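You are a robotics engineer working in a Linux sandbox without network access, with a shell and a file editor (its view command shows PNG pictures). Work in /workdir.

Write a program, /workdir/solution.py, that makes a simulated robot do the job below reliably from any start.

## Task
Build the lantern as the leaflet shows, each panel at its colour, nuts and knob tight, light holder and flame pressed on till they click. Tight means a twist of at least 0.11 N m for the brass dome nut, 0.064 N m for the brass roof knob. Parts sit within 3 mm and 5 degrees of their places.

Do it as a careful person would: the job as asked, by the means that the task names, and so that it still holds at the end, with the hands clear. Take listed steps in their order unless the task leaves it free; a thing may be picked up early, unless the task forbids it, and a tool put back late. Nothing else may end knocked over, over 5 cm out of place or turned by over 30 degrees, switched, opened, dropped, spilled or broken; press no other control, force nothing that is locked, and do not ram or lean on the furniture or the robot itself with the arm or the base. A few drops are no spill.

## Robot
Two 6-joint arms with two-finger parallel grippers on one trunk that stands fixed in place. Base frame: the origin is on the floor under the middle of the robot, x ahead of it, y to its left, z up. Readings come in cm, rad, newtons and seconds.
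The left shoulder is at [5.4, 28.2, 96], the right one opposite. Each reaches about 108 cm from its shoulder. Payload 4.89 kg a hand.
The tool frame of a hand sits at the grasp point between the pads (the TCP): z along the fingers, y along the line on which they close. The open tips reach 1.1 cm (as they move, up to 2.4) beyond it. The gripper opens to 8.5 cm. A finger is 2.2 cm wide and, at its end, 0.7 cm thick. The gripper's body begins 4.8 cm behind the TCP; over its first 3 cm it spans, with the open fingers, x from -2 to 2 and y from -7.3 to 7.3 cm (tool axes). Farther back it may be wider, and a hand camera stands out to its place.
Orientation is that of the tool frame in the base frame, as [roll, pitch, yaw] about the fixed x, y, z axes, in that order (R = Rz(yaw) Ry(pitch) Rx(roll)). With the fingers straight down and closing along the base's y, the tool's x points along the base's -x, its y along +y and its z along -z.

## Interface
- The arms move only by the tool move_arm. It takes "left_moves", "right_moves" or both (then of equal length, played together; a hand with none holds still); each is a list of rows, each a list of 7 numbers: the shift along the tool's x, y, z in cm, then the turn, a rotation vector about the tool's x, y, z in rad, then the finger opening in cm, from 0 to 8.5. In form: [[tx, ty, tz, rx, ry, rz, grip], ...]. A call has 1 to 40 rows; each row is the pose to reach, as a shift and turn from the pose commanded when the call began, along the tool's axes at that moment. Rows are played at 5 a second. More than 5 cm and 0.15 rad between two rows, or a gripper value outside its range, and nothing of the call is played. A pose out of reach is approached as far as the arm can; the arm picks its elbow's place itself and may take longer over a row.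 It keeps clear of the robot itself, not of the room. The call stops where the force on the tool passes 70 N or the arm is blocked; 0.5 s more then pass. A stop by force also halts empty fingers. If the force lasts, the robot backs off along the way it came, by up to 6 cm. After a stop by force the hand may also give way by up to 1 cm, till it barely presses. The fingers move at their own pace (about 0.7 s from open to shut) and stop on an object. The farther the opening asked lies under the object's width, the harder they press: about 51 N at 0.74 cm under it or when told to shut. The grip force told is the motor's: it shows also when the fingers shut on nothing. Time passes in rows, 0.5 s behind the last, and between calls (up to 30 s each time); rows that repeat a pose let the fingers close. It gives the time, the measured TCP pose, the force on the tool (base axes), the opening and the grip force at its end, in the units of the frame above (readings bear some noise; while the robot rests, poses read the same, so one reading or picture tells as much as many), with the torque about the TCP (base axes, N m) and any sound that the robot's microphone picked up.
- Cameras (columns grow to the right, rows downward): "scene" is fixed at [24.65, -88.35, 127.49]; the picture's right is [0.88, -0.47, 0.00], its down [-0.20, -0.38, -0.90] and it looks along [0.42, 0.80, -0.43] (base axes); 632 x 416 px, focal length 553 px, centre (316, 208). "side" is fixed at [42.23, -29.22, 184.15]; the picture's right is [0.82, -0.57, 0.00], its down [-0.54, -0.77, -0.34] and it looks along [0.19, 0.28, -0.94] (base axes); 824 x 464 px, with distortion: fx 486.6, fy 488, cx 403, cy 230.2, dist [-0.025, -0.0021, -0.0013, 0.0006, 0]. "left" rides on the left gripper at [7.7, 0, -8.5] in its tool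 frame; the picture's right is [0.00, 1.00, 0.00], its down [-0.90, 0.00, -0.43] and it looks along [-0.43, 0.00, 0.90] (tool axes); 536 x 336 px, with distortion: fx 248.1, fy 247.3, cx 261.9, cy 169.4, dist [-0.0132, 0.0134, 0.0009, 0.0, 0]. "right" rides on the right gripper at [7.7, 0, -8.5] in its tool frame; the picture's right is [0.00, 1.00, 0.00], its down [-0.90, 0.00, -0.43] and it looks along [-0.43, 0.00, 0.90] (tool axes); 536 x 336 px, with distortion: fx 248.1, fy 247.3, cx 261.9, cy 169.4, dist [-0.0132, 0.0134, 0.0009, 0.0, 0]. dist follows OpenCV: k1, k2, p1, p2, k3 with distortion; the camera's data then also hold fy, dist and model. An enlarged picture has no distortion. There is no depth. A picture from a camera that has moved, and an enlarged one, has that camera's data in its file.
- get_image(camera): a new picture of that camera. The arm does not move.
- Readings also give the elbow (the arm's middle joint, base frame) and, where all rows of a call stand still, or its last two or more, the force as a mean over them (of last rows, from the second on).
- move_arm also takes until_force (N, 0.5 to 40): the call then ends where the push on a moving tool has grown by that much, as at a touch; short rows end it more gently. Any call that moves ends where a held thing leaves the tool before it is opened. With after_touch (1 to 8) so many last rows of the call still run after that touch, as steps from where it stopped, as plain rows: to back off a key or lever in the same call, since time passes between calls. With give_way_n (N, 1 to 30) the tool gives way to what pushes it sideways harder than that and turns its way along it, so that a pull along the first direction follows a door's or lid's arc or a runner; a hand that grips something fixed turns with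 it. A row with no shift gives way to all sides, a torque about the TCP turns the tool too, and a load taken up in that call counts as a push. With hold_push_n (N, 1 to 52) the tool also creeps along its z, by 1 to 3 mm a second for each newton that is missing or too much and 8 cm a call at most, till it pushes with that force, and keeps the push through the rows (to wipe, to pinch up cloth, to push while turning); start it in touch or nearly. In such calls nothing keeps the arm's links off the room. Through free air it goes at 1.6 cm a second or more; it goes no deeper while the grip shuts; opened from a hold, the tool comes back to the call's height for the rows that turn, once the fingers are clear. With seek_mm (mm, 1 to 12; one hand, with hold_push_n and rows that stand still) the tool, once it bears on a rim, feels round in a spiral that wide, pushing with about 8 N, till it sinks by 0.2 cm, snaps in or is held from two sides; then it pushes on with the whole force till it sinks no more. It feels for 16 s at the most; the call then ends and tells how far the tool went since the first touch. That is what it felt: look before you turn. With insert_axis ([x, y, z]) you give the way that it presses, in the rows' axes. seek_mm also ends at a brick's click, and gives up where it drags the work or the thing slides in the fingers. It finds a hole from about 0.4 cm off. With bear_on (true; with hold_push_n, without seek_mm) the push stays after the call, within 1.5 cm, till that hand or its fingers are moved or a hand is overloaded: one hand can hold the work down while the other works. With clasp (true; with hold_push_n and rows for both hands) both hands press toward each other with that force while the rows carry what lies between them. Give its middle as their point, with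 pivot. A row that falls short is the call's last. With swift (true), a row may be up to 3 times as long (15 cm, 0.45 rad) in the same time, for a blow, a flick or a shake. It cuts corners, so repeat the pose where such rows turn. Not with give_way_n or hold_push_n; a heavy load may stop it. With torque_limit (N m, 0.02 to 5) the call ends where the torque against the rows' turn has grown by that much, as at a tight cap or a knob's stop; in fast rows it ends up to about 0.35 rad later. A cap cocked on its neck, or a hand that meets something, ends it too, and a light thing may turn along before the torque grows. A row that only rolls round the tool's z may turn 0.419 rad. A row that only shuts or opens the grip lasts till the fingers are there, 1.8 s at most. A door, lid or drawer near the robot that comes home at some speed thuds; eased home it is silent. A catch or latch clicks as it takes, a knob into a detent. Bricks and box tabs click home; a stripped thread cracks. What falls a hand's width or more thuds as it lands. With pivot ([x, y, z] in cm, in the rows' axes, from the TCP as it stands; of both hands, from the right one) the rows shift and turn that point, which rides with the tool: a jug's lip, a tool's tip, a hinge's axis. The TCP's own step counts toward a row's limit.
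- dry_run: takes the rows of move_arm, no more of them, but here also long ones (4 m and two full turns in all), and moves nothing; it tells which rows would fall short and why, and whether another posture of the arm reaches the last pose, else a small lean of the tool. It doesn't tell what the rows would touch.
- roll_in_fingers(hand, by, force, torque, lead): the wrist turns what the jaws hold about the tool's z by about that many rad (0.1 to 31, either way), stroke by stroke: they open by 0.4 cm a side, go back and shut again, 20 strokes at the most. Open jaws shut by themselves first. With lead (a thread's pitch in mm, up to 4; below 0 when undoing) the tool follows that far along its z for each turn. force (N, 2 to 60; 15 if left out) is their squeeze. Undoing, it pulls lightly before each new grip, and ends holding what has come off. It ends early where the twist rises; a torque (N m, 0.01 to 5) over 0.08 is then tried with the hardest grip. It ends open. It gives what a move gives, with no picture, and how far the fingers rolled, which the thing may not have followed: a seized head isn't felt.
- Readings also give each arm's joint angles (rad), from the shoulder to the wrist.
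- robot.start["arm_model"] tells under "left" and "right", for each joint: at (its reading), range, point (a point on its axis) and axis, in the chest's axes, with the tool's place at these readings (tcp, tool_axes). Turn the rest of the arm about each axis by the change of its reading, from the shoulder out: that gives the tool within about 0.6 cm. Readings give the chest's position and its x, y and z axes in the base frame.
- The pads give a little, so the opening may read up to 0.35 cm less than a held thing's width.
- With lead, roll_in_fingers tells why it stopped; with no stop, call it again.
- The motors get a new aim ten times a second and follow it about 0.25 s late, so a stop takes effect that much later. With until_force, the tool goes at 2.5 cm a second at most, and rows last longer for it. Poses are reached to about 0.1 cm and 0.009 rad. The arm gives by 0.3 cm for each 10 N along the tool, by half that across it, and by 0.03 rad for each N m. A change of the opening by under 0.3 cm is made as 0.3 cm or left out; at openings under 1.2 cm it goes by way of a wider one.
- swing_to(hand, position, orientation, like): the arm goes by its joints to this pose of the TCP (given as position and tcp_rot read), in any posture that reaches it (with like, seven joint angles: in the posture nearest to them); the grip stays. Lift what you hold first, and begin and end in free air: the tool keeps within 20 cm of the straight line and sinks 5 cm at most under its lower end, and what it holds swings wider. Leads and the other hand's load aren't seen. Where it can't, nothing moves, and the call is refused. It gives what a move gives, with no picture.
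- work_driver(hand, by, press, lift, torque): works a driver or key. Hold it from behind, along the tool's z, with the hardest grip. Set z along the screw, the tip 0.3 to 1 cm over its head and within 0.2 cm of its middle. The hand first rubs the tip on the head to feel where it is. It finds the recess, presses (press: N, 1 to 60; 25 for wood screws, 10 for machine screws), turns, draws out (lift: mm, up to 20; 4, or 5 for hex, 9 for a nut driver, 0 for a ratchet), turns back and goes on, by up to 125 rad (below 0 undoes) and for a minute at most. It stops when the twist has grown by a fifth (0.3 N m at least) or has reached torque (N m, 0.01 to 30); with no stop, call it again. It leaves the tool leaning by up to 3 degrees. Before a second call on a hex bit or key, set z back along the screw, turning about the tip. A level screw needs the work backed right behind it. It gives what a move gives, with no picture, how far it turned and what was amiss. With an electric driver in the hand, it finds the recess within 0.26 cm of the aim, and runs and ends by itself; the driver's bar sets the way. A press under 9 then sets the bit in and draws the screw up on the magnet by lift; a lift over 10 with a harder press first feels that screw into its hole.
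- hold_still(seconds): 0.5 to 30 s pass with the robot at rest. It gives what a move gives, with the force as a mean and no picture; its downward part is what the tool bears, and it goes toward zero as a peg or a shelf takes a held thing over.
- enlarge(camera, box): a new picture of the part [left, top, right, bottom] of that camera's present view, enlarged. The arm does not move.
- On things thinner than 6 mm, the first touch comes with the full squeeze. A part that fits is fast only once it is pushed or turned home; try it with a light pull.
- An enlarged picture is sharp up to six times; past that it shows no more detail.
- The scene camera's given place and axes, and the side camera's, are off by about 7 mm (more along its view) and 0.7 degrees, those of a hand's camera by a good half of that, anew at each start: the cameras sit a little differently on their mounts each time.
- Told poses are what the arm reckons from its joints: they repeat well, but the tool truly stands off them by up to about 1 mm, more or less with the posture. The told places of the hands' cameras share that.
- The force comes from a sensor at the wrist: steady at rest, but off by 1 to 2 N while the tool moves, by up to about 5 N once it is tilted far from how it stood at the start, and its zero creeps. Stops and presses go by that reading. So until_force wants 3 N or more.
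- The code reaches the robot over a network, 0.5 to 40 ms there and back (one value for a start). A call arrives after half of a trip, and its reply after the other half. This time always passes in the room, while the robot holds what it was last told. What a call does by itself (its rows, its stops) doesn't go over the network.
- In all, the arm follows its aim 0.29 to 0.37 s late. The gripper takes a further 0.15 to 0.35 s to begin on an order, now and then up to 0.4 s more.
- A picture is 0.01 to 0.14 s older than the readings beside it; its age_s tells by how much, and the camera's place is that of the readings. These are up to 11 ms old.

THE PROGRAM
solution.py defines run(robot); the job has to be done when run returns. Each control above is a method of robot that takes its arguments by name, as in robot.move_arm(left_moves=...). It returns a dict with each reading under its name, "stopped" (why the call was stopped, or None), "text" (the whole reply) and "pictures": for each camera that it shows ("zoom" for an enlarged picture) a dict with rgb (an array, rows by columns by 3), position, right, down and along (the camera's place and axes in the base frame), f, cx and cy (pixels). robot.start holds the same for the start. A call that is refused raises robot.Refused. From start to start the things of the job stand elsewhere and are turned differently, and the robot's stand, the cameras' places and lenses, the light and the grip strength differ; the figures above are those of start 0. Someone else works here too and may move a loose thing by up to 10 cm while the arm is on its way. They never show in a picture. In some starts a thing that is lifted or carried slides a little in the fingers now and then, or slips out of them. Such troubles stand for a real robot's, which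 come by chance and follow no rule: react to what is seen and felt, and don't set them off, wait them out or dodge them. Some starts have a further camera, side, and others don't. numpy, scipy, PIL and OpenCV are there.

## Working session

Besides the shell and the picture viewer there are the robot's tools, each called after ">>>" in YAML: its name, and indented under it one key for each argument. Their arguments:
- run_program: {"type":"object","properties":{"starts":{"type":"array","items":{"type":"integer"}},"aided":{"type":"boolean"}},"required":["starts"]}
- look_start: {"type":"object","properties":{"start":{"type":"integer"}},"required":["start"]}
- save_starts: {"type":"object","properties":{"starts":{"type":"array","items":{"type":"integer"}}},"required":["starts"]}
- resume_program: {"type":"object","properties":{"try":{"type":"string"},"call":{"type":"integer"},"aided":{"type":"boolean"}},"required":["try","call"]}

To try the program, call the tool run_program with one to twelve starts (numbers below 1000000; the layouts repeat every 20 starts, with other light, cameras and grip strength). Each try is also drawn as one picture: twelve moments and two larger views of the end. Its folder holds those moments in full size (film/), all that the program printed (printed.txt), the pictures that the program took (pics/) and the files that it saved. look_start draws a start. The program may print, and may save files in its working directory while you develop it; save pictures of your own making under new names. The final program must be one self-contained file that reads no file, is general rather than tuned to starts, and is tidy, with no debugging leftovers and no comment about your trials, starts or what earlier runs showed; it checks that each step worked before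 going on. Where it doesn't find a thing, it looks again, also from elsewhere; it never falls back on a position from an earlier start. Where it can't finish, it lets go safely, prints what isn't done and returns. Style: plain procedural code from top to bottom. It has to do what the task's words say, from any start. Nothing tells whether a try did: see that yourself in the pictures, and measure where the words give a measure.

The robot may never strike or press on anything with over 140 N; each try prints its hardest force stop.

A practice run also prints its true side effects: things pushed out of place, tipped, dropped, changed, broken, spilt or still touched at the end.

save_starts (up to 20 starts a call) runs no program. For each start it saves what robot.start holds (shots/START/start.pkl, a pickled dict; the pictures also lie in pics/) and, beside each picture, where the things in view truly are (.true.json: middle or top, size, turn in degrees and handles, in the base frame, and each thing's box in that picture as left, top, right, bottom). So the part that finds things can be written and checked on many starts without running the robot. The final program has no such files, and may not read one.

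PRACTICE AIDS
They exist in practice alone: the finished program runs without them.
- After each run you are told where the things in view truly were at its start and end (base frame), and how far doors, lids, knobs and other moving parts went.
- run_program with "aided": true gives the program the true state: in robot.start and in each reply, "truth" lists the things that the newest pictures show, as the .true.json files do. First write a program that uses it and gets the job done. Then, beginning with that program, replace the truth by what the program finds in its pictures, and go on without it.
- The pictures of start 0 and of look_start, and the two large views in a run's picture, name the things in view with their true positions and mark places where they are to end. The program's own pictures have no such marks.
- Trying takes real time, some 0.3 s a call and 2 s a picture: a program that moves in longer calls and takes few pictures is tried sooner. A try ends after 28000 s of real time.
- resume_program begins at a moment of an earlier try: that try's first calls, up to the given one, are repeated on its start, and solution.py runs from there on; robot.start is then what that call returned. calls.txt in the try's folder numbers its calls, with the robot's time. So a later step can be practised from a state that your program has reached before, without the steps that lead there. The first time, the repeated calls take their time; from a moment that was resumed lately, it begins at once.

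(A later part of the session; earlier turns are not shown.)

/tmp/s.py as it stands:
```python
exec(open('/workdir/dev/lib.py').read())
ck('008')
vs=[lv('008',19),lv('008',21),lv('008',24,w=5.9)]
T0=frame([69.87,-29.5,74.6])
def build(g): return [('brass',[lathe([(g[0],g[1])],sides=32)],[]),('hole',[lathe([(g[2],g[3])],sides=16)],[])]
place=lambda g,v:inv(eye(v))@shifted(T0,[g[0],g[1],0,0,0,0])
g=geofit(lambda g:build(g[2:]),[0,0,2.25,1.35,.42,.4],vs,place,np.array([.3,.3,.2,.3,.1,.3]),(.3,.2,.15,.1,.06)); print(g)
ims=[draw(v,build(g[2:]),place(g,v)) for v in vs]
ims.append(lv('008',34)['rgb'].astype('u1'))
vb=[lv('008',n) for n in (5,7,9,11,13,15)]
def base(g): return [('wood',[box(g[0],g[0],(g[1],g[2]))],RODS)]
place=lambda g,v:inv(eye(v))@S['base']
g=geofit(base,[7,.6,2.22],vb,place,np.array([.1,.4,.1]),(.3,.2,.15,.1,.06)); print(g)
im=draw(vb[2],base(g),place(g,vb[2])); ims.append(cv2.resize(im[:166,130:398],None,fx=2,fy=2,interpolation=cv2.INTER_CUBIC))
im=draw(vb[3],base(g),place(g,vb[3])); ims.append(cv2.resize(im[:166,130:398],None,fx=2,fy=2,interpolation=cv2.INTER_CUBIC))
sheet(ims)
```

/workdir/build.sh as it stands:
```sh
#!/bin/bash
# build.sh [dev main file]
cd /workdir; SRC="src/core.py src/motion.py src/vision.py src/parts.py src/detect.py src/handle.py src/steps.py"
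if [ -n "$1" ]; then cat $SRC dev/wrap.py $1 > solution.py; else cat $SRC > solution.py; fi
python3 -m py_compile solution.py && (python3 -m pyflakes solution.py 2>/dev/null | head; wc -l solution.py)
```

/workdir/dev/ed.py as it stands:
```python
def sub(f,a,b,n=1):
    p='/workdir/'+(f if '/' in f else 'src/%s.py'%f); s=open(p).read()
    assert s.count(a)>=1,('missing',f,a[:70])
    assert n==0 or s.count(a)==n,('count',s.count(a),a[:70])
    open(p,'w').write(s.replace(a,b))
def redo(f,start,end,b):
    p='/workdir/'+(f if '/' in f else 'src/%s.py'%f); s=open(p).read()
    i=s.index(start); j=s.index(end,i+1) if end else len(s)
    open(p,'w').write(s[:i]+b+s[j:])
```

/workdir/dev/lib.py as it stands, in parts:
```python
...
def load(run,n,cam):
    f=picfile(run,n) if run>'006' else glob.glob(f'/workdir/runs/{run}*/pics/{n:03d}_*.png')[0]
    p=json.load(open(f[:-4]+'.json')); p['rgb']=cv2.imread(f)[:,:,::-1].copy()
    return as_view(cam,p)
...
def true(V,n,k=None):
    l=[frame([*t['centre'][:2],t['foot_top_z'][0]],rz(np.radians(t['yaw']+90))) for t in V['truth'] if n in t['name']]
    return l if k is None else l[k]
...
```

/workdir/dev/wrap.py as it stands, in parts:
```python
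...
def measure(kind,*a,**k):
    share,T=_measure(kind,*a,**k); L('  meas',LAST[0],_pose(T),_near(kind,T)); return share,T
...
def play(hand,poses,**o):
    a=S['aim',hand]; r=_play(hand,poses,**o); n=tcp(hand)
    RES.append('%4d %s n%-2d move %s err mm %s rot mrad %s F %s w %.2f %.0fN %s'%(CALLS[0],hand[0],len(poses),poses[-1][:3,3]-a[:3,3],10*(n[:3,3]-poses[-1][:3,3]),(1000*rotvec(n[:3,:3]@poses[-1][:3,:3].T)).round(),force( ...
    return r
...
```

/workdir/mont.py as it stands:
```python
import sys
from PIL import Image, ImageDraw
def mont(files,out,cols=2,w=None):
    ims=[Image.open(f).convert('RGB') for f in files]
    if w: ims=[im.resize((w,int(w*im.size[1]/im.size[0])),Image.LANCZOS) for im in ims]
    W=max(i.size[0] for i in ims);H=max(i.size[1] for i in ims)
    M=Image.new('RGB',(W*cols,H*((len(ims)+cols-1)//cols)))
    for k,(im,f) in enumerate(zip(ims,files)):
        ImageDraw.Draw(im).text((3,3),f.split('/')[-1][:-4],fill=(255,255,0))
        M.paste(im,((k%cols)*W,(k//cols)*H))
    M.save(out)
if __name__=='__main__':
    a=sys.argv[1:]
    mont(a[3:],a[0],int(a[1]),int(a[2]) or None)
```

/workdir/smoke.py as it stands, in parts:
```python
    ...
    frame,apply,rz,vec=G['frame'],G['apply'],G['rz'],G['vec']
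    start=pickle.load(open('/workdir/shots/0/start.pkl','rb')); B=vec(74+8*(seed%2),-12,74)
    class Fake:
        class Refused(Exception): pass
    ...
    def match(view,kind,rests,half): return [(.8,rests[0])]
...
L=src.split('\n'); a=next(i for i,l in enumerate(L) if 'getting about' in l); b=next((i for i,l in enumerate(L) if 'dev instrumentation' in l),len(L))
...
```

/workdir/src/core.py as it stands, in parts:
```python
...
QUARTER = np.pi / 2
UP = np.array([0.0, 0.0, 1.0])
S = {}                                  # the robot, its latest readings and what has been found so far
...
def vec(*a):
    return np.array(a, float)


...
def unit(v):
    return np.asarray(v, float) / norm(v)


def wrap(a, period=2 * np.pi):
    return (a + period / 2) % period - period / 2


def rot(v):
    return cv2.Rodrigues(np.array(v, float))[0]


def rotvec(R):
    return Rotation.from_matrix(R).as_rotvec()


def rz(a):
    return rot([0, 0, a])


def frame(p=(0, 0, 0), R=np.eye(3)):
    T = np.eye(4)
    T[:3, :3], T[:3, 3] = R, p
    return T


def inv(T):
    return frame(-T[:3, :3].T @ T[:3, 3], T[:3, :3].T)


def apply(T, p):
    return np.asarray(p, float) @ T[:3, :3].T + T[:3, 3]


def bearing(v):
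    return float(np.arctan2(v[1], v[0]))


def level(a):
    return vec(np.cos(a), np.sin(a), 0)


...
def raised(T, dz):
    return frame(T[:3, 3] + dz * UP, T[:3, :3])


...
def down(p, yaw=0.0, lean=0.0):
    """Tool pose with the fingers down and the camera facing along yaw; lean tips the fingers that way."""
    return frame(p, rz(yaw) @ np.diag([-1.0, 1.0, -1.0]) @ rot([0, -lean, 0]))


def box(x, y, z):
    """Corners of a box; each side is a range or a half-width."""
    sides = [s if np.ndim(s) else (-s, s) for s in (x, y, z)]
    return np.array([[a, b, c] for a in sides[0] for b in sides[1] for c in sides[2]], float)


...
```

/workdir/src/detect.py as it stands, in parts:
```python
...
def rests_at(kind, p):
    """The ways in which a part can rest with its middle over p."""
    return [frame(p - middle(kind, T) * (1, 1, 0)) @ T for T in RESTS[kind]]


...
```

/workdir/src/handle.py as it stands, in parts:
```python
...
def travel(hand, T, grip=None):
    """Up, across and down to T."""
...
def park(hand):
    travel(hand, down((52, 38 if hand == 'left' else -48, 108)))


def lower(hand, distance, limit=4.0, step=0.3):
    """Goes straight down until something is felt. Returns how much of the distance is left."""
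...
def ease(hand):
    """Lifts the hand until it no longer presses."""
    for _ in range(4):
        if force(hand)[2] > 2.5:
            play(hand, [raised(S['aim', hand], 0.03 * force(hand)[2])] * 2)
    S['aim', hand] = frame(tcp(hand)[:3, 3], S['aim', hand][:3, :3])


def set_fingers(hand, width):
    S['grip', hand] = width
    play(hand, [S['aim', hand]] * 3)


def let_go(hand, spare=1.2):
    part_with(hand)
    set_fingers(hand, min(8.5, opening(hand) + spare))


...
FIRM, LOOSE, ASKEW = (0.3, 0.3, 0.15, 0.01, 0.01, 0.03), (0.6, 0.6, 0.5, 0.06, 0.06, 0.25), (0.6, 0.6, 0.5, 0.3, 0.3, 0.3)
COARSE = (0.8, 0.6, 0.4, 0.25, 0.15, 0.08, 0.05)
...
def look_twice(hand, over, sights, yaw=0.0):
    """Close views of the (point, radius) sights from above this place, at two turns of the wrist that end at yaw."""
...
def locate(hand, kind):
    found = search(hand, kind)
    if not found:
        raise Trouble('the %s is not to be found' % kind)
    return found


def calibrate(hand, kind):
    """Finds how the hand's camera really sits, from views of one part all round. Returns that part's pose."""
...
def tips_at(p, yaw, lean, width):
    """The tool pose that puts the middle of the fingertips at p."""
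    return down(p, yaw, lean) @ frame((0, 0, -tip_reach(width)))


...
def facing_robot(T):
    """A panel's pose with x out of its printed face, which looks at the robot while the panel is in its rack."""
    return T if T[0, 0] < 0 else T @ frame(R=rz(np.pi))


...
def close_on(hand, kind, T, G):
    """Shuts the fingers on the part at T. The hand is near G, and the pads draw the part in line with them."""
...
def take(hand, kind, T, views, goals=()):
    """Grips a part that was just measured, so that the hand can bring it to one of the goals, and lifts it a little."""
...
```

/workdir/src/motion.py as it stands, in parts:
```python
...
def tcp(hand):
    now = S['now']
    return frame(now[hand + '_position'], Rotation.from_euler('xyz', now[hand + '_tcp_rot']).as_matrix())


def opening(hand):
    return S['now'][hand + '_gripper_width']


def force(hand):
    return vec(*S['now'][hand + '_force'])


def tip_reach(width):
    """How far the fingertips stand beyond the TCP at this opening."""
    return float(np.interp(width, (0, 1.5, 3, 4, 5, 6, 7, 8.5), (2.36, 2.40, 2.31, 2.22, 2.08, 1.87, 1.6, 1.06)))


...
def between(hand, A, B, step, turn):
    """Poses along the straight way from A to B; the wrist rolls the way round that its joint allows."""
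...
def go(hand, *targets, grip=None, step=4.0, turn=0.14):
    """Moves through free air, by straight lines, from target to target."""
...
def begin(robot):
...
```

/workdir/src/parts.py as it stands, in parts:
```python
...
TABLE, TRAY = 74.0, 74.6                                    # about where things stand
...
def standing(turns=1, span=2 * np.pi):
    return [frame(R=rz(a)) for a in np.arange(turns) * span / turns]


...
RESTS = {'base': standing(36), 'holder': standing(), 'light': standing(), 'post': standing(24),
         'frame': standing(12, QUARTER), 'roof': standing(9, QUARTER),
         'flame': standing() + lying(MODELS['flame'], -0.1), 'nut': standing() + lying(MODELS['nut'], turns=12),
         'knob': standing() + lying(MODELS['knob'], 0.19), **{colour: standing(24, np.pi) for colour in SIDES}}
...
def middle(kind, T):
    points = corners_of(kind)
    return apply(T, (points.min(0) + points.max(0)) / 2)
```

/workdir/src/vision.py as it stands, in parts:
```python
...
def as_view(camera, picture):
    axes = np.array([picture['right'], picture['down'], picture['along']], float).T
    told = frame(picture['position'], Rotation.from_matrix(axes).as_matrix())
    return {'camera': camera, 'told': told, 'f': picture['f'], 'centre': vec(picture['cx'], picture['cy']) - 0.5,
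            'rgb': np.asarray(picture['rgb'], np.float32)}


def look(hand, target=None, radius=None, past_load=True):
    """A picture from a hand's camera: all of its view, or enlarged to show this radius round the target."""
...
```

```bash
cd /workdir
cat > dev/x1.py <<'E'

def tr(name):
    return next(t for t in S['robot'].last if name in t['name'])
def flat_pose(colour,near):
    RESTS[colour]=[frame(R=rz(a))@frame((0,0,.15),rot([0,QUARTER,0])) for a in np.arange(12)*np.pi/12]
    p=vec(near[0],near[1],TABLE)
    views=look_twice('left',p,[(p,10.5)])
    ms=match(views[-1],colour,rests_at(colour,p),6)
    share,T=measure(colour,max(ms,key=lambda m:m[0])[1],views,ASKEW,(1.2,)+COARSE)
    c=middle(colour,T); w=T[:3,1]*np.sign(T[1,1]); L('FLAT',c,'width dir %.1f'%np.degrees(bearing(w)),'normal',T[:3,0])
    return c,bearing(w)
def fingerA(p,ahead,tilt,w):
    R=rz(ahead-QUARTER)@rot([tilt,0,0])@down((0,0,0))[:3,:3]
    return frame(p,R)@frame((0,w/2,-tip_reach(w)))
def st(tag): L(tag,tcp('left')[:3,3],'F',force('left').round(1),'w',opening('left'),S['now']['left_gripper_force'])
def pop(c,ah,top):
    d=level(ah); a=vec(*c[:2],TABLE)-d*4.3
    travel('left',fingerA(a-.5*d+2*UP,ah,.07,8.5),grip=8.5)
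    lower('left',2.6,3.0,.15); z=apply(tcp('left'),(0,-4.25,tip_reach(8.5)))[2]; st('touch %.2f'%z)
    a[2]=z+.06
    go('left',fingerA(a-.5*d,ah,.07,8.5)); go('left',fingerA(a+.2*d,ah,.07,8.5),step=.1); st('pushed')
    go('left',fingerA(a+.2*d+.1*UP,ah,0.025,8.5),turn=.01); st('level')
    play('left',[fingerA(a+.2*d-.05*UP,ah,t,8.5) for t in (.02,.015,.01,.005,0,0)]); st('level2')
    for f in (10,20,30,45)[:top]:
        play('left',[S['aim','left']]*8,hold_push_n=f); st('press %d'%f); L('  rot',rotvec(tcp('left')[:3,:3]@fingerA(a,ah,0,8.5)[:3,:3].T))
    look('left',c,7); ease('left'); st('eased')
    set_fingers('left',8.2); st('closed')
    go('left',raised(S['aim','left'],1.0)); st('lifted'); look('left',c,7); L('TRUE',tr('green'))
    lower('left',1.0); set_fingers('left',8.5); go('left',fingerA(a+2*UP,ah,0.0,8.5)); look('left',c,7); L('TRUE',tr('green'))
def corner(c,ah):
    d,e=level(ah),level(ah+QUARTER); k=vec(*c[:2],TABLE)-d*4.3+e*5.95; inward=unit(d-e)
    yaw=wrap(bearing(inward),np.pi)
    G=tips_at(k+inward*2.6,yaw,0,7.5)
    travel('left',raised(G,2),grip=8.5); lower('left',2.6,3.0,.15); go('left',raised(S['aim','left'],1.05))
    for w in (6.5,5.5,4.5,3.5,2.5): set_fingers('left',w); st('corner %.1f'%w)
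    look('left',c,7); go('left',raised(S['aim','left'],1.0)); look('left',c,7); L('TRUE',tr('green')); lower('left',1.0);
    go('left',raised(S['aim','left'],1.2),grip=8.5)
def drag(c,ah,goal,ah2):
    G=tips_at(vec(*c[:2],TABLE+.3),ah,0,6)
    travel('left',raised(G,2),grip=6.0); lower('left',2.6,3.0,.15); A=S['aim','left']
    B=down(vec(*goal[:2],A[2,3]),ah2)
    play('left',[A]*3+between('left',A,B,.4,.04)+[B]*2,hold_push_n=6); st('dragged'); L('  goal',goal,np.degrees(ah2))
    ease('left'); go('left',raised(S['aim','left'],2))
def tipup(c,ah,pre):
    d=level(ah); a=vec(*c[:2],TABLE)-d*4.3; w=4.5; t=.12; P=(0,-w/2,tip_reach(w))
    travel('left',fingerA(a-.6*d+2*UP,ah,t,w),grip=w)
    lower('left',2.6,3.0,.15); z=apply(tcp('left'),P)[2]; st('touch %.2f'%z); a[2]=z+.05
    go('left',fingerA(a-.6*d,ah,t,w))
    r=play('left',[fingerA(a+s*d,ah,t,w) for s in np.arange(-.4,7.4,.2)],until_force=4); st('shoved')
    a=apply(tcp('left'),P); look('left',a+4*d,7); L('TRUE',tr('green'))
    def arc(al): return fingerA(a+d*(8.6*(1-np.cos(al))-.3*np.sin(al)+pre)+UP*8.6*np.sin(al),ah,t*(1-al),w)
    for k in range(4):
        play('left',[arc(al) for al in np.linspace(k*.23,k*.23+.23,7)]); st('arc %d'%k); look('left',a+6*d+3*UP,7); L('TRUE',tr('green'))
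    top=apply(tcp('left'),P); end=vec(*(a+d*8.1)[:2],a[2]+6.3)
    play('left',[fingerA(top+(end-top)*s,ah,0,w) for s in np.linspace(.1,1,14)],until_force=12); st('erect'); look('left',end,7); L('TRUE',tr('green'))
    for w2 in (3.5,2.5,1.5):
        S['grip','left']=w2; play('left',[fingerA(end,ah,0,w2)]*3)
    S['grip','left']=0; play('left',[fingerA(end,ah,0,.3)]*4); st('closed')
    go('left',raised(S['aim','left'],4)); look('left',end,7); L('TRUE',tr('green')); st('lifted')
def main(robot):
    begin(robot); S.update(built=[], done=[], roof=[], pins=[]); robot.last=robot.start['truth']
    b=tr('base'); S['base']=frame(vec(*b['centre'][:2],TABLE),rz(np.radians(b['yaw']+90))); S['leaflet']=S['base'][:3,3]+(14.5,0,0)
    v=int(b['centre'][0]*10+.5)%3; L('variant',v)
    park('right'); calibrate('left','post')
    T,views=locate('left','green'); take('left','green',facing_robot(T),views)
    P=frame(S['base'][:3,3]+(-9,13.5,1.0),rot([0,.3,0])@rz(np.pi))
    travel('left',P@inv(S['held','left'][1])); lower('left',1.5); let_go('left',3); go('left',S['aim','left']@frame((0,0,-7)))
    c=P[:3,3]+(6,0,0)
    for f in (lambda c,ah:pop(c,ah,4),corner,lambda c,ah:drag(c,ah,S['base'][:3,3]+(-6,13,0),QUARTER+.15),lambda c,ah:tipup(c,ah,(.08,.16,.25)[v])):
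        try:
            c,ah=flat_pose('green',c); f(c,ah)
        except (Trouble,robot.Refused) as e: L('!!',e); S['aim','left']=tcp('left')
E
./build.sh dev/x1.py; python3 - <<'E'
import json,glob
for s in range(20):
    t=json.load(open(glob.glob(f'/workdir/shots/{s}/pics/*scene*true.json')[0])); t=t if isinstance(t,list) else t['things']
    b=[x for x in t if 'base' in x['name']][0]; print(s,b['centre'][:2],b['yaw']+90,int(b['centre'][0]*10+.5)%3,end=' | ')
E
python3 smoke.py 0 1 2>&1 | grep -v "not run" | tail -5
```

```text
1640 solution.py
0 [74.2, -12.2] -3.0 1 | 1 [86.2, -17.1] -10.0 1 | 2 [76.2, -16.1] 2.0 0 | 3 [70.8, -22.2] 15.0 0 | 4 [71.9, -16.5] -3.0 2 | 5 [75.3, -20.9] 4.0 0 | 6 [81.0, -12.5] 0.0 0 | 7 [79.8, -15.6] 4.0 0 | 8 [82.6, -5.0] 0.0 1 | 9 [75.9, -3.2] 11.0 0 | 10 [69.9, -3.2] -1.0 0 | 11 [72.0, -8.7] 1.0 0 | 12 [76.8, -16.4] -4.0 0 | 13 [71.8, -7.5] -7.0 1 | 14 [80.9, -21.7] -7.0 2 | 15 [75.0, -6.4] 4.0 0 | 16 [81.9, -11.3] -2.0 0 | 17 [79.9, -21.5] -3.0 1 | 18 [75.6, -20.5] 1.0 0 | 19 [86.4, -13.0] -3.0 0 |     begin(robot); S.update(built=[], done=[], roof=[], pins=[]); robot.last=robot.start['truth']
                                                                            ~~~~~~~~~~~^^^^^^^^^
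KeyError: 'truth'
```

```bash
cd /workdir && python3 - <<'E'
exec(open('dev/ed.py').read())
sub('dev/x1.py',"return next(t for t in S['robot'].last if name in t['name'])","return next(({k:t[k] for k in('centre','yaw','tilt','foot_top_z')} for t in S['robot'].last if name in t['name']),None)")
sub('./smoke.py',"B=vec(74+8*(seed%2),-12,74)","B=vec(74+8*(seed%2),-12,74)\n    start['truth']=[dict(name='lantern base',centre=[*B[:2],81.9],yaw=-90,tilt=0,foot_top_z=[74,89.7])]")
E
./build.sh dev/x1.py; python3 smoke.py 0 1 2>&1 | grep -v "not run" | tail -12; grep '!!' /tmp/smoke/log.txt | head
```

```text
1640 solution.py
calls 114 cpu 1 real 0
```

>>> run_program:
  starts: [6,13,4]
  aided: true

```text
start 6: the program ran to its end; ended at 54 s after 31 calls; force stops 0; side effects: ln panel leaf is still touched; ln post4 is still touched; picture: runs/016_start6/film.png
truly, at the start (base frame, cm): lantern base middle [81.0, -12.5, 81.9], turned -90.0 degrees; grooved corner post middle [68.8, 18.7, 80.6], turned -90.0 degrees; yellow sun panel middle [81.1, 28.6, 80.5], turned -90.0 degrees; grooved corner post middle [68.8, 11.7, 80.6], turned 0.0 degrees; green leaf panel middle [67.5, 28.7, 80.5], turned -90.0 degrees; grooved corner post middle [77.8, 18.6, 80.6], turned 90.0 degrees; blue wave panel middle [87.9, 28.5, 80.5], turned -90.0 degrees; grooved corner post middle [77.8, 11.6, 80.6], turned -90.0 degrees; pink heart panel middle [74.3, 28.6, 80.5], turned -90.0 degrees; battery tea light middle [74.8, -37.5, 76.1], turned -90.0 degrees; lantern top frame middle [89.5, -30.1, 76.0], turned 86.0 degrees; lantern roof middle [88.8, -45.1, 77.0], turned -13.0 degrees; brass dome nut middle [68.1, -28.5, 75.5], turned -90.0 degrees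; brass dome nut middle [65.9, -32.8, 75.5], turned -134.0 degrees; brass dome nut middle [68.1, -38.5, 75.5], turned -90.0 degrees; brass dome nut middle [68.1, -43.5, 75.5], turned -90.0 degrees
truly, at the end (base frame, cm): lantern base middle [81.0, -12.5, 81.9], turned -90.0 degrees; grooved corner post middle [68.9, 18.8, 80.6], turned -90.0 degrees; yellow sun panel middle [81.1, 28.7, 80.5], turned -90.0 degrees; grooved corner post middle [68.9, 11.8, 80.6], turned 0.0 degrees; green leaf panel middle [74.5, 1.1, 82.9], turned -89.0 degrees; grooved corner post middle [77.9, 18.8, 80.6], turned 90.0 degrees; blue wave panel middle [87.9, 28.7, 80.5], turned -90.0 degrees; grooved corner post middle [77.9, 11.8, 80.6], turned -90.0 degrees; pink heart panel middle [74.3, 28.8, 80.5], turned -90.0 degrees; battery tea light middle [74.8, -37.5, 76.1], turned -90.0 degrees; lantern top frame middle [89.5, -30.1, 76.0], turned 86.0 degrees; lantern roof middle [88.8, -45.1, 77.0], turned -13.0 degrees; brass dome nut middle [68.1, -28.5, 75.5], turned -90.0 degrees; brass dome nut middle [65.9, -32.8, 75.5], turned -134.0 degrees; brass dome nut middle [68.1, -38.5, 75.5], turned -90.0 degrees; brass dome nut middle [68.1, -43.5, 75.5], turned -90.0 degrees
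FAILED go(hand, T)
    ~~^^^^^^^^^
  File "solution.py", line 211, in go
    raise Trouble('the %s hand did not get where it was sent' % hand)
<run_path>.Trouble: the left hand did not get where it was sent

calls 31 cpu 5 real 52

start 13: the program ran to its end; ended at 53 s after 30 calls; force stops 0; side effects: ln panel leaf is still touched; ln post4 is still touched; picture: runs/016_start13/film.png
truly, at the start (base frame, cm): lantern base middle [71.8, -7.5, 81.9], turned -97.0 degrees; grooved corner post middle [60.4, 26.1, 80.6], turned -96.0 degrees; yellow sun panel middle [73.6, 34.8, 80.5], turned -96.0 degrees; grooved corner post middle [59.7, 19.2, 80.6], turned -6.0 degrees; green leaf panel middle [60.0, 36.2, 80.5], turned -96.0 degrees; grooved corner post middle [69.3, 25.2, 80.6], turned 84.0 degrees; blue wave panel middle [80.3, 34.1, 80.5], turned -96.0 degrees; grooved corner post middle [68.6, 18.3, 80.6], turned -96.0 degrees; pink heart panel middle [66.8, 35.5, 80.5], turned -96.0 degrees; battery tea light middle [64.8, -32.5, 76.1], turned -90.0 degrees; lantern top frame middle [76.6, -28.5, 76.1], turned -90.0 degrees; lantern roof middle [76.6, -43.0, 77.0], turned -90.0 degrees; brass dome nut middle [53.2, -18.4, 74.9], turned -4.0 degrees; brass dome nut middle [58.1, -28.5, 75.5], turned -90.0 degrees; brass dome nut middle [58.1, -33.5, 75.5], turned -90.0 degrees; brass dome nut middle [58.1, -38.5, 75.5], turned -90.0 degrees
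truly, at the end (base frame, cm): lantern base middle [71.8, -7.5, 81.9], turned -97.0 degrees; grooved corner post middle [60.4, 26.1, 80.6], turned -96.0 degrees; yellow sun panel middle [73.6, 34.8, 80.5], turned -96.0 degrees; grooved corner post middle [59.7, 19.2, 80.6], turned -6.0 degrees; green leaf panel middle [65.3, 6.4, 81.9], turned -89.0 degrees; grooved corner post middle [69.4, 25.2, 80.6], turned 84.0 degrees; blue wave panel middle [80.4, 34.1, 80.5], turned -96.0 degrees; grooved corner post middle [68.9, 18.2, 80.6], turned -95.0 degrees; pink heart panel middle [66.8, 35.5, 80.5], turned -96.0 degrees; battery tea light middle [64.8, -32.5, 76.1], turned -90.0 degrees; lantern top frame middle [76.6, -28.5, 76.1], turned -90.0 degrees; lantern roof middle [76.6, -43.0, 77.0], turned -90.0 degrees; brass dome nut middle [53.2, -18.4, 74.9], turned -4.0 degrees; brass dome nut middle [58.1, -28.5, 75.5], turned -90.0 degrees; brass dome nut middle [58.1, -33.5, 75.5], turned -90.0 degrees; brass dome nut middle [58.1, -38.5, 75.5], turned -90.0 degrees
FAILED go(hand, T)
    ~~^^^^^^^^^
  File "solution.py", line 211, in go
    raise Trouble('the %s hand did not get where it was sent' % hand)
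<run_path>.Trouble: the left hand did not get where it was sent

calls 30 cpu 5 real 52

start 4: the program ran to its end; ended at 53 s after 31 calls; force stops 1, the hardest at 82 N; side effects: ln panel leaf is still touched; ln post4 is still touched; picture: runs/016_start4/film.png
truly, at the start (base frame, cm): lantern base middle [71.9, -16.5, 81.9], turned -93.0 degrees; grooved corner post middle [61.5, 13.6, 80.6], turned -89.0 degrees; yellow sun panel middle [73.5, 23.8, 80.5], turned -89.0 degrees; grooved corner post middle [61.6, 6.6, 80.6], turned 1.0 degrees; green leaf panel middle [59.9, 23.5, 80.5], turned -89.0 degrees; grooved corner post middle [70.5, 13.8, 80.6], turned 91.0 degrees; blue wave panel middle [80.3, 24.0, 80.5], turned -89.0 degrees; grooved corner post middle [70.6, 6.8, 80.6], turned -89.0 degrees; pink heart panel middle [66.7, 23.7, 80.5], turned -89.0 degrees; battery tea light middle [64.8, -40.8, 76.1], turned -86.0 degrees; lantern top frame middle [76.3, -35.9, 76.1], turned -86.0 degrees; lantern roof middle [77.3, -50.4, 77.0], turned -86.0 degrees; brass dome nut middle [59.0, -30.0, 75.5], turned 20.0 degrees; brass dome nut middle [58.2, -39.8, 75.5], turned 27.0 degrees; brass dome nut middle [57.9, -44.4, 75.5], turned -173.0 degrees; brass dome nut middle [61.4, -49.4, 75.5], turned -40.0 degrees
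truly, at the end (base frame, cm): lantern base middle [71.9, -16.5, 81.9], turned -93.0 degrees; grooved corner post middle [61.5, 13.6, 80.6], turned -89.0 degrees; yellow sun panel middle [73.4, 23.8, 80.5], turned -89.0 degrees; grooved corner post middle [61.7, 6.6, 80.6], turned 1.0 degrees; green leaf panel middle [65.7, -2.9, 84.1], turned -90.0 degrees; grooved corner post middle [70.5, 13.8, 80.6], turned 91.0 degrees; blue wave panel middle [80.2, 24.0, 80.5], turned -89.0 degrees; grooved corner post middle [71.0, 6.8, 80.6], turned -88.0 degrees; pink heart panel middle [66.6, 23.7, 80.5], turned -89.0 degrees; battery tea light middle [64.8, -40.8, 76.1], turned -86.0 degrees; lantern top frame middle [76.3, -35.9, 76.1], turned -86.0 degrees; lantern roof middle [77.3, -50.4, 77.0], turned -86.0 degrees; brass dome nut middle [59.0, -30.0, 75.5], turned 20.0 degrees; brass dome nut middle [58.2, -39.8, 75.5], turned 27.0 degrees; brass dome nut middle [57.9, -44.4, 75.5], turned -173.0 degrees; brass dome nut middle [61.4, -49.4, 75.5], turned -40.0 degrees
FAILED : the left hand was stopped on its way: stopped in row 6 (left hand): the force on the tool passed its limit at 82 N (the readings are from after the stop); the commanded pose is now the measured one

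calls 31 cpu 5 real 52
```

```bash
cd /workdir && cat > dev/clear.py <<'E'

def tr(name):
    return next(({k:t[k] for k in('centre','yaw','tilt','foot_top_z')} for t in S['robot'].last if name in t['name']),None)
def quick_start(robot):
    begin(robot); S.update(built=[], done=[], roof=[], pins=[]); robot.last=robot.start['truth']
    b=tr('base'); S['base']=frame(vec(*b['centre'][:2],TABLE),rz(np.radians(b['yaw']+90))); S['leaflet']=S['base'][:3,3]+(14.5,0,0)
    posts=[t for t in robot.last if 'post' in t['name']]
    park('right'); calibrate('left','post')
    for k,t in enumerate(posts):
        T=frame(vec(*t['centre'][:2],TRAY),rz(wrap(np.radians(t['yaw']),QUARTER))); G=T@tips_at(9*UP,0,0,2.2)
        S['pins'].append(apply(T,box(.4,.4,(0,0))))
        try:
            travel('left',G,grip=4.0); close_on('left','post',T,G)
            travel('left',frame(S['base'][:3,3]+(-12+5*k,57,.5))@inv(T)@G); lower('left',1.0); let_go('left')
        except Trouble as e: L('!!',e)
    return b
E
python3 - <<'E'
exec(open('/workdir/dev/ed.py').read())
redo('dev/x1.py','\ndef tr(','def flat_pose','\n')
redo('dev/x1.py','    begin(robot); S.update','    v=int(',"    b=quick_start(robot)\n")
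sub('dev/x1.py',"    park('right'); calibrate('left','post')\n","")
E
cat dev/clear.py dev/x1.py > /tmp/m.py; ./build.sh /tmp/m.py; python3 smoke.py 0 1 2>&1 | grep -v "not run" | tail -12; python3 mont.py /tmp/a.png 1 1000 shots/13/pics/*side.png
```

```text
1652 solution.py
calls 114 cpu 1 real 0
```

View /workdir/start0/pics/000_side.png

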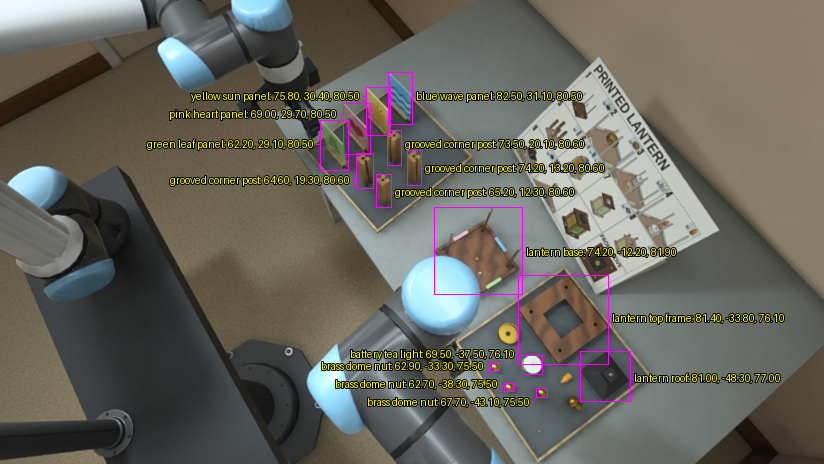

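```bash
cd /workdir && sed -i 's/(-12+5\*k,57,.5)/(19,46-5*k,.5)/' dev/clear.py && cat dev/clear.py dev/x1.py > /tmp/m.py; ./build.sh /tmp/m.py; python3 smoke.py 0 1 2>&1 | grep -v "not run" | tail -12
```

```text
1652 solution.py
calls 114 cpu 1 real 0
```

>>> run_program:
  starts: [13,4,10]
  aided: true

```text
start 13: the program ran to its end; ended at 252 s after 149 calls; force stops 0; side effects: none; picture: runs/017_start13/film.png
truly, at the start (base frame, cm): lantern base middle [71.8, -7.5, 81.9], turned -97.0 degrees; grooved corner post middle [60.4, 26.1, 80.6], turned -96.0 degrees; yellow sun panel middle [73.6, 34.8, 80.5], turned -96.0 degrees; grooved corner post middle [59.7, 19.2, 80.6], turned -6.0 degrees; green leaf panel middle [60.0, 36.2, 80.5], turned -96.0 degrees; grooved corner post middle [69.3, 25.2, 80.6], turned 84.0 degrees; blue wave panel middle [80.3, 34.1, 80.5], turned -96.0 degrees; grooved corner post middle [68.6, 18.3, 80.6], turned -96.0 degrees; pink heart panel middle [66.8, 35.5, 80.5], turned -96.0 degrees; battery tea light middle [64.8, -32.5, 76.1], turned -90.0 degrees; lantern top frame middle [76.6, -28.5, 76.1], turned -90.0 degrees; lantern roof middle [76.6, -43.0, 77.0], turned -90.0 degrees; brass dome nut middle [53.2, -18.4, 74.9], turned -4.0 degrees; brass dome nut middle [58.1, -28.5, 75.5], turned -90.0 degrees; brass dome nut middle [58.1, -33.5, 75.5], turned -90.0 degrees; brass dome nut middle [58.1, -38.5, 75.5], turned -90.0 degrees
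truly, at the end (base frame, cm): lantern base middle [72.1, -7.3, 81.9], turned -100.0 degrees; grooved corner post middle [90.8, 38.5, 80.0], turned -90.0 degrees; yellow sun panel middle [73.5, 34.8, 80.5], turned -96.0 degrees; grooved corner post middle [90.8, 33.5, 80.0], turned 0.0 degrees; green leaf panel middle [62.7, 3.2, 74.1], turned -20.0 degrees; grooved corner post middle [90.8, 28.4, 80.0], turned 90.0 degrees; blue wave panel middle [80.3, 34.1, 80.5], turned -96.0 degrees; grooved corner post middle [90.8, 23.4, 80.0], turned -90.0 degrees; pink heart panel middle [66.8, 35.5, 80.5], turned -96.0 degrees; battery tea light middle [64.8, -32.5, 76.1], turned -90.0 degrees; lantern top frame middle [76.6, -28.5, 76.1], turned -90.0 degrees; lantern roof middle [76.6, -43.0, 77.0], turned -90.0 degrees; brass dome nut middle [53.2, -18.4, 74.9], turned -4.0 degrees; brass dome nut middle [58.1, -28.5, 75.5], turned -90.0 degrees; brass dome nut middle [58.1, -33.5, 75.5], turned -90.0 degrees; brass dome nut middle [58.1, -38.5, 75.5], turned -90.0 degrees
calls 149 cpu 6 real 293

start 4: the program ran to its end; ended at 255 s after 156 calls; force stops 0; side effects: ln panel leaf is still touched; picture: runs/017_start4/film.png
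truly, at the start (base frame, cm): lantern base middle [71.9, -16.5, 81.9], turned -93.0 degrees; grooved corner post middle [61.5, 13.6, 80.6], turned -89.0 degrees; yellow sun panel middle [73.5, 23.8, 80.5], turned -89.0 degrees; grooved corner post middle [61.6, 6.6, 80.6], turned 1.0 degrees; green leaf panel middle [59.9, 23.5, 80.5], turned -89.0 degrees; grooved corner post middle [70.5, 13.8, 80.6], turned 91.0 degrees; blue wave panel middle [80.3, 24.0, 80.5], turned -89.0 degrees; grooved corner post middle [70.6, 6.8, 80.6], turned -89.0 degrees; pink heart panel middle [66.7, 23.7, 80.5], turned -89.0 degrees; battery tea light middle [64.8, -40.8, 76.1], turned -86.0 degrees; lantern top frame middle [76.3, -35.9, 76.1], turned -86.0 degrees; lantern roof middle [77.3, -50.4, 77.0], turned -86.0 degrees; brass dome nut middle [59.0, -30.0, 75.5], turned 20.0 degrees; brass dome nut middle [58.2, -39.8, 75.5], turned 27.0 degrees; brass dome nut middle [57.9, -44.4, 75.5], turned -173.0 degrees; brass dome nut middle [61.4, -49.4, 75.5], turned -40.0 degrees
truly, at the end (base frame, cm): lantern base middle [71.9, -16.5, 81.9], turned -93.0 degrees; grooved corner post middle [90.9, 29.5, 80.0], turned -90.0 degrees; yellow sun panel middle [72.8, 28.6, 80.5], turned -85.0 degrees; grooved corner post middle [91.0, 24.5, 80.0], turned 0.0 degrees; green leaf panel middle [78.6, 18.1, 87.5], turned 176.0 degrees; grooved corner post middle [90.9, 19.5, 80.0], turned 90.0 degrees; blue wave panel middle [79.5, 28.4, 80.5], turned -85.0 degrees; grooved corner post middle [90.9, 14.4, 80.0], turned -90.0 degrees; pink heart panel middle [65.9, 28.7, 80.5], turned -85.0 degrees; battery tea light middle [64.8, -40.8, 76.1], turned -86.0 degrees; lantern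 top frame middle [76.3, -35.9, 76.1], turned -86.0 degrees; lantern roof middle [77.3, -50.4, 77.0], turned -86.0 degrees; brass dome nut middle [59.0, -30.0, 75.5], turned 20.0 degrees; brass dome nut middle [58.2, -39.8, 75.5], turned 27.0 degrees; brass dome nut middle [57.9, -44.4, 75.5], turned -173.0 degrees; brass dome nut middle [61.4, -49.4, 75.5], turned -40.0 degrees
calls 156 cpu 6 real 386

start 10: the program ran to its end; ended at 252 s after 154 calls; force stops 0; side effects: none; picture: runs/017_start10/film.png
truly, at the start (base frame, cm): lantern base middle [69.9, -3.2, 81.9], turned -91.0 degrees; grooved corner post middle [60.5, 28.7, 80.6], turned -88.0 degrees; yellow sun panel middle [72.5, 39.0, 80.5], turned -88.0 degrees; grooved corner post middle [60.7, 21.7, 80.6], turned 2.0 degrees; green leaf panel middle [58.9, 38.6, 80.5], turned -88.0 degrees; grooved corner post middle [69.5, 28.9, 80.6], turned 92.0 degrees; blue wave panel middle [79.3, 39.2, 80.5], turned -88.0 degrees; grooved corner post middle [69.7, 21.9, 80.6], turned -88.0 degrees; pink heart panel middle [65.7, 38.8, 80.5], turned -88.0 degrees; battery tea light middle [62.8, -27.0, 76.1], turned -91.0 degrees; lantern top frame middle [76.2, -21.4, 76.1], turned 102.0 degrees; lantern roof middle [74.3, -37.7, 77.0], turned -91.0 degrees; brass dome nut middle [56.3, -17.8, 75.5], turned -91.0 degrees; brass dome nut middle [56.2, -22.8, 75.5], turned -91.0 degrees; brass dome nut middle [56.0, -27.8, 75.5], turned -91.0 degrees; brass dome nut middle [55.9, -32.8, 75.5], turned -91.0 degrees
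truly, at the end (base frame, cm): lantern base middle [69.1, -2.6, 81.9], turned -84.0 degrees; grooved corner post middle [88.9, 42.8, 80.0], turned -90.0 degrees; yellow sun panel middle [73.1, 42.4, 80.5], turned -89.0 degrees; grooved corner post middle [88.9, 37.8, 80.0], turned 0.0 degrees; green leaf panel middle [62.9, 15.7, 74.1], turned -89.0 degrees; grooved corner post middle [88.9, 32.8, 80.0], turned 90.0 degrees; blue wave panel middle [79.9, 42.5, 80.5], turned -89.0 degrees; grooved corner post middle [88.9, 27.9, 80.0], turned -90.0 degrees; pink heart panel middle [66.3, 42.2, 80.5], turned -89.0 degrees; battery tea light middle [62.8, -27.0, 76.1], turned -91.0 degrees; lantern top frame middle [76.2, -21.4, 76.1], turned 102.0 degrees; lantern roof middle [74.3, -37.7, 77.0], turned -91.0 degrees; brass dome nut middle [56.3, -17.8, 75.5], turned -91.0 degrees; brass dome nut middle [56.2, -22.8, 75.5], turned -91.0 degrees; brass dome nut middle [56.0, -27.8, 75.5], turned -91.0 degrees; brass dome nut middle [55.9, -32.8, 75.5], turned -91.0 degrees
calls 154 cpu 6 real 299
```

```bash
cd /workdir && for s in 4 10; do echo == $s; python3 lg.py 017_start$s 85 200 '^ *\d+ +[\d.]+ (FLAT|TRUE|touch|pushed|level|press|eased|closed|lifted|corner|dragged|shoved|arc|erect|!!|  goal)' | sed "s/'centre': //; s/'foot_top_z'//; s/'yaw'//; s/'tilt'//" | cut -d' ' -f2,4- | cut -c1-100; done
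```

```text
== 4
85 press 20 [64.76 -0.33 76.13] F [-1.5 0.8 19.5] w 8.67 1.9
86 press 30 [64.81 -0.36 76.1] F [-3.3 1.5 28.9] w 8.67 1.8
87 press 45 [64.8 -0.36 75.42] F [-4.7 1.9 43.9] w 8.64 2.7
92 eased [64.63 -0.23 75.67] F [0. -0.4 0.8] w 8.64 1.6
93 closed [64.63 -0.22 75.67] F [-0.2 0. 0.2] w 8.64 18.4
94 lifted [64.64 -0.25 76.62] F [0.1 0.1 -0.6] w 8.64 18.1
95 TRUE {[64.3, -0.5, 76.2], : -48.0, : 87, : [75.6, 76.8]}
99 TRUE {[64.6, -0.8, 77.4], : -48.0, : 87, : [76.8, 78.0]}
104 FLAT [67.63 5.5 74.15] width dir 0.4 normal [0.08 0.01 -1.]
109 corner 6.5 [65.18 9.58 78.25] F [0. 0. -0.2] w 8.64 45.4
110 corner 5.5 [65.18 9.58 78.25] F [-0.2 0.3 0.3] w 8.64 44.9
111 corner 4.5 [65.18 9.58 78.25] F [-0.1 0. 0.] w 8.64 45.2
112 corner 3.5 [65.18 9.58 78.25] F [0. 0.1 -0.1] w 8.64 44.5
113 corner 2.5 [65.18 9.58 78.24] F [-0.1 0.1 0.] w 8.64 45.0
116 TRUE {[64.9, 9.8, 78.9], : -134.0, : 86, : [78.2, 79.5]}
123 FLAT [70.57 11.75 74.09] width dir 179.2 normal [0.1 -0.14 -0.98]
128 !! the rows must be a list of 1 to 40 entries
134 FLAT [73.46 17.68 74.15] width dir 0.2 normal [0.07 0.01 -1.]
137 touch 74.68 [70.51 17.66 77.09] F [0.5 0.2 1.5] w 8.57 41.4
139 shoved [72.41 17.7 77.28] F [-1.5 0.6 2.7] w 8.57 40.7
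140 TRUE {[72.4, 18.1, 77.2], : 176.0, : 99, : [74.8, 79.7]}
141 arc 0 [72.81 17.75 79.17] F [-0.6 0. -0.3] w 8.57 41.0
142 TRUE {[72.8, 18.2, 79.1], : 176.0, : 99, : [76.8, 81.4]}
143 arc 1 [73.53 17.74 80.96] F [-0.7 -0.1 -0.2] w 8.57 40.6
144 TRUE {[73.5, 18.2, 80.9], : 176.0, : 99, : [78.7, 83.1]}
145 arc 2 [74.54 17.74 82.5] F [-0.3 -0.2 -0.1] w 8.57 41.0
146 TRUE {[74.6, 18.2, 82.5], : 176.0, : 99, : [80.4, 84.6]}
147 arc 3 [75.99 17.69 83.86] F [0.2 0. -0.1] w 8.57 40.6
148 TRUE {[76.0, 18.1, 83.8], : 176.0, : 99, : [81.9, 85.8]}
149 erect [80.72 17.72 83.31] F [-0.2 -0.1 0.3] w 8.57 40.7
150 TRUE {[80.7, 18.2, 83.3], : 176.0, : 99, : [81.3, 85.2]}
154 closed [78.67 17.73 83.55] F [0. -0.3 0.1] w 8.57 40.6
156 TRUE {[78.6, 18.1, 87.5], : 176.0, : 99, : [85.6, 89.5]}
156 lifted [78.58 17.71 87.59] F [0.2 -0.4 -0.2] w 8.57 40.8
== 10
85 press 20 [63.03 13.67 75.98] F [-7.2 1.8 21.4] w 8.62 2.9
86 press 30 [63.18 13.66 75.73] F [-5.4 3.7 29.5] w 8.54 0.0
87 press 45 [63.22 13.61 75.71] F [-8.2 4.5 44.9] w 8.62 0.1
92 eased [63.1 13.63 75.94] F [-0.7 0. 3.] w 8.62 1.0
93 closed [63.11 13.62 76.03] F [-1.4 0.8 5.4] w 8.35 2.2
94 lifted [63.09 13.67 76.87] F [-0.3 0. -0.7] w 8.23 0.1
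95 TRUE {[63.1, 12.6, 74.9], : -52.0, : 87, : [74.0, 75.8]}
99 TRUE {[63.1, 12.6, 74.9], : -52.0, : 87, : [74.0, 75.8]}
104 FLAT [63.72 13. 74.06] width dir 128.0 normal [-0.12 -0.06 -0.99]
109 corner 6.5 [62.04 8.46 76.49] F [-0.1 0.3 1.5] w 6.55 0.0
110 corner 5.5 [62.02 8.45 76.68] F [-1. 0.2 5.9] w 5.62 0.8
111 corner 4.5 [62.05 8.45 76.9] F [-2.9 -1.2 10.1] w 4.25 3.1
112 corner 3.5 [62.02 8.44 76.96] F [-2.3 -0.3 13.3] w 3.31 3.3
113 corner 2.5 [62.06 8.46 77.06] F [-1.8 -1.7 13.3] w 2.42 4.0
115 !! the load slipped out of the fingers
120 FLAT [64.33 13.35 74.1] width dir 132.3 normal [-0.1 -0.05 -0.99]
124 dragged [63.94 9.76 76.18] F [-0.1 1.4 3.] w 6.04 0.1
124 goal [63.9 9.8 74.] 98.59436692696234
132 FLAT [64.07 10.41 73.49] width dir 110.3 normal [-0.17 -0.06 -0.98]
135 touch 74.08 [65.12 7.67 76.48] F [-0.2 0.3 0.7] w 4.52 0.0
137 shoved [63.09 13.14 76.73] F [-1. 0.5 2.6] w 4.52 0.5
138 TRUE {[62.9, 15.7, 74.1], : -89.0, : 90, : [74.0, 74.3]}
139 arc 0 [62.98 13.39 78.66] F [-0.6 0.3 -0.6] w 4.52 0.1
140 TRUE {[62.9, 15.7, 74.1], : -89.0, : 90, : [74.0, 74.3]}
141 arc 1 [62.74 13.98 80.45] F [-0.3 0.8 -0.3] w 4.52 0.0
142 TRUE {[62.9, 15.7, 74.1], : -89.0, : 90, : [74.0, 74.3]}
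143 arc 2 [62.39 15.04 81.98] F [-0.6 0. -0.2] w 4.52 0.1
144 TRUE {[62.9, 15.7, 74.1], : -89.0, : 90, : [74.0, 74.3]}
145 arc 3 [61.88 16.38 83.3] F [-0.5 0.1 -0.4] w 4.52 0.0
146 TRUE {[62.9, 15.7, 74.1], : -89.0, : 90, : [74.0, 74.3]}
147 erect [60.16 20.95 82.79] F [0. -0.4 -0.5] w 4.52 0.0
148 TRUE {[62.9, 15.7, 74.1], : -89.0, : 90, : [74.0, 74.3]}
152 closed [60.88 19.01 83.02] F [-0.6 0.5 0.2] w 0.0 27.8
154 TRUE {[62.9, 15.7, 74.1], : -89.0, : 90, : [74.0, 74.3]}
154 lifted [60.84 19.02 87.04] F [-0.2 0.5 -0.4] w 0.0 28.0
```

```bash
cd /workdir && for s in 4 10 13; do echo == $s; python3 lg.py 017_start$s 60 99 '^ *\d+ +[\d.]+ (FLAT|TRUE|touch|pushed|level|press|eased|closed|lifted|!!|  rot|  meas.*green)' | sed "s/'centre': //; s/'foot_top_z'//; s/'yaw'//; s/'tilt'//" | cut -d' ' -f2,4- | cut -c1-120 | head -$([ $s = 13 ] && echo 22 || echo 13); done; grep -n enlarge runs/017_start4/calls.txt | awk '{print $1}' | cut -d: -f2 | tr '\n' ' '
```

```text
== 4
60 meas #3 green n1 sh 0.90 [59.79 23.38 74.64] yaw -179.7 tilt 0.7 TRUE [59.9, 23.5] z74.6 y-89.0 t1
60 meas #4 green n4 sh 0.74 [59.75 23.48 74.73] yaw -179.6 tilt 1.1 TRUE [59.9, 23.5] z74.6 y-89.0 t1
76 meas #5 green n2 sh 0.67 [60.46 -4.42 74.9] yaw -179.1 tilt 98.1 TRUE [64.3, -1.1] z74.0 y-49.0 t86
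76 FLAT [64.81 -0.44 74.06] width dir 131.4 normal [-0.19 -0. -0.98]
79 touch 74.79 [65.24 -0.9 76.16] F [0.2 -0.1 1.4] w 8.53 0.1
81 pushed [64.75 -0.39 76.26] F [0.3 -0.3 0.7] w 8.53 0.7
82 level [64.74 -0.34 76.16] F [0.3 -0.6 1.8] w 8.67 2.0
83 level2 [64.73 -0.33 76.2] F [0. -0.1 7.8] w 8.67 1.4
84 press 10 [64.73 -0.32 76.18] F [0.1 0.2 9.4] w 8.67 1.7
84 rot [0.01 0. -0.]
85 press 20 [64.76 -0.33 76.13] F [-1.5 0.8 19.5] w 8.67 1.9
85 rot [0.02 0.01 -0.]
86 press 30 [64.81 -0.36 76.1] F [-3.3 1.5 28.9] w 8.67 1.8
== 10
60 meas #3 green n1 sh 0.92 [58.71 38.46 74.94] yaw -178.5 tilt 1.0 TRUE [58.9, 38.6] z74.6 y-88.0 t1
60 meas #4 green n4 sh 0.82 [58.68 38.51 74.92] yaw -178.6 tilt 1.1 TRUE [58.9, 38.6] z74.6 y-88.0 t1
76 meas #5 green n2 sh 0.63 [58.85 9.5 74.86] yaw 178.8 tilt 97.9 TRUE [62.8, 12.8] z74.0 y-50.0 t86
76 FLAT [63.22 13.46 74.04] width dir 131.2 normal [-0.19 0. -0.98]
79 touch 74.86 [63.62 13.02 76.21] F [-0.3 -0.6 1.4] w 8.5 0.7
81 pushed [63.14 13.54 76.25] F [0.1 -0.2 -0.2] w 8.5 0.0
82 level [63.13 13.56 76.14] F [-0.3 0.2 -0.1] w 8.5 0.1
83 level2 [63.14 13.55 76.12] F [-0.8 -0.1 5.4] w 8.5 1.2
84 press 10 [63.1 13.6 76.11] F [-2.3 0.2 9.9] w 8.54 1.5
84 rot [0.01 0.01 0.01]
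85 press 20 [63.03 13.67 75.98] F [-7.2 1.8 21.4] w 8.62 2.9
85 rot [0.02 0.01 0.01]
86 press 30 [63.18 13.66 75.73] F [-5.4 3.7 29.5] w 8.54 0.0
== 13
60 meas #3 green n1 sh 0.83 [59.99 36.12 74.66] yaw 174.6 tilt 0.9 TRUE [60.0, 36.2] z74.6 y-96.0 t1
60 meas #4 green n4 sh 0.78 [59.95 36.09 74.66] yaw 174.5 tilt 1.1 TRUE [60.0, 36.2] z74.6 y-96.0 t1
75 meas #5 green n2 sh 0.72 [60.86 4.94 74.94] yaw -170.5 tilt 97.9 TRUE [64.6, 8.4] z74.0 y-47.0 t86
75 FLAT [65.09 9.04 74.12] width dir 133.4 normal [-0.16 -0.03 -0.99]
78 touch 74.62 [65.48 8.55 75.97] F [0. 0.2 1.4] w 8.51 0.3
80 pushed [65. 9.12 76.06] F [0.1 -0.4 1.1] w 8.51 0.1
81 level [64.93 9.16 76.15] F [-1.7 -1. 6.] w 8.56 0.7
82 level2 [64.93 9.25 76.15] F [-3.7 0.6 12.1] w 8.56 1.9
83 press 10 [64.95 9.23 76.17] F [-1.8 1.5 10.1] w 8.56 1.0
83 rot [0.01 0.01 0.]
84 press 20 [64.98 9.19 76.04] F [-3.6 2.2 20.8] w 8.67 3.2
84 rot [0.02 0.01 0.01]
85 press 30 [65. 9.15 75.97] F [-5. 2.7 29.1] w 8.72 3.4
85 rot [0.03 0.01 0.01]
86 press 45 [65.06 9.15 75.9] F [-6. 3. 45.6] w 8.76 4.7
86 rot [0.04 0.01 0.01]
91 !! the load slipped out of the fingers
96 meas #6 green n2 sh 0.73 [60.79 5.36 74.73] yaw -152.3 tilt 96.7 TRUE [64.4, 9.0] z74.0 y-45.0 t86
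96 FLAT [64.99 9.51 74.03] width dir 134.4 normal [-0.11 -0.06 -0.99]
3 5 7 9 11 13 15 53 55 57 60 74 76 88 95 99 102 104 114 116 121 123 131 133 139 141 143 145 147 149 155 
```

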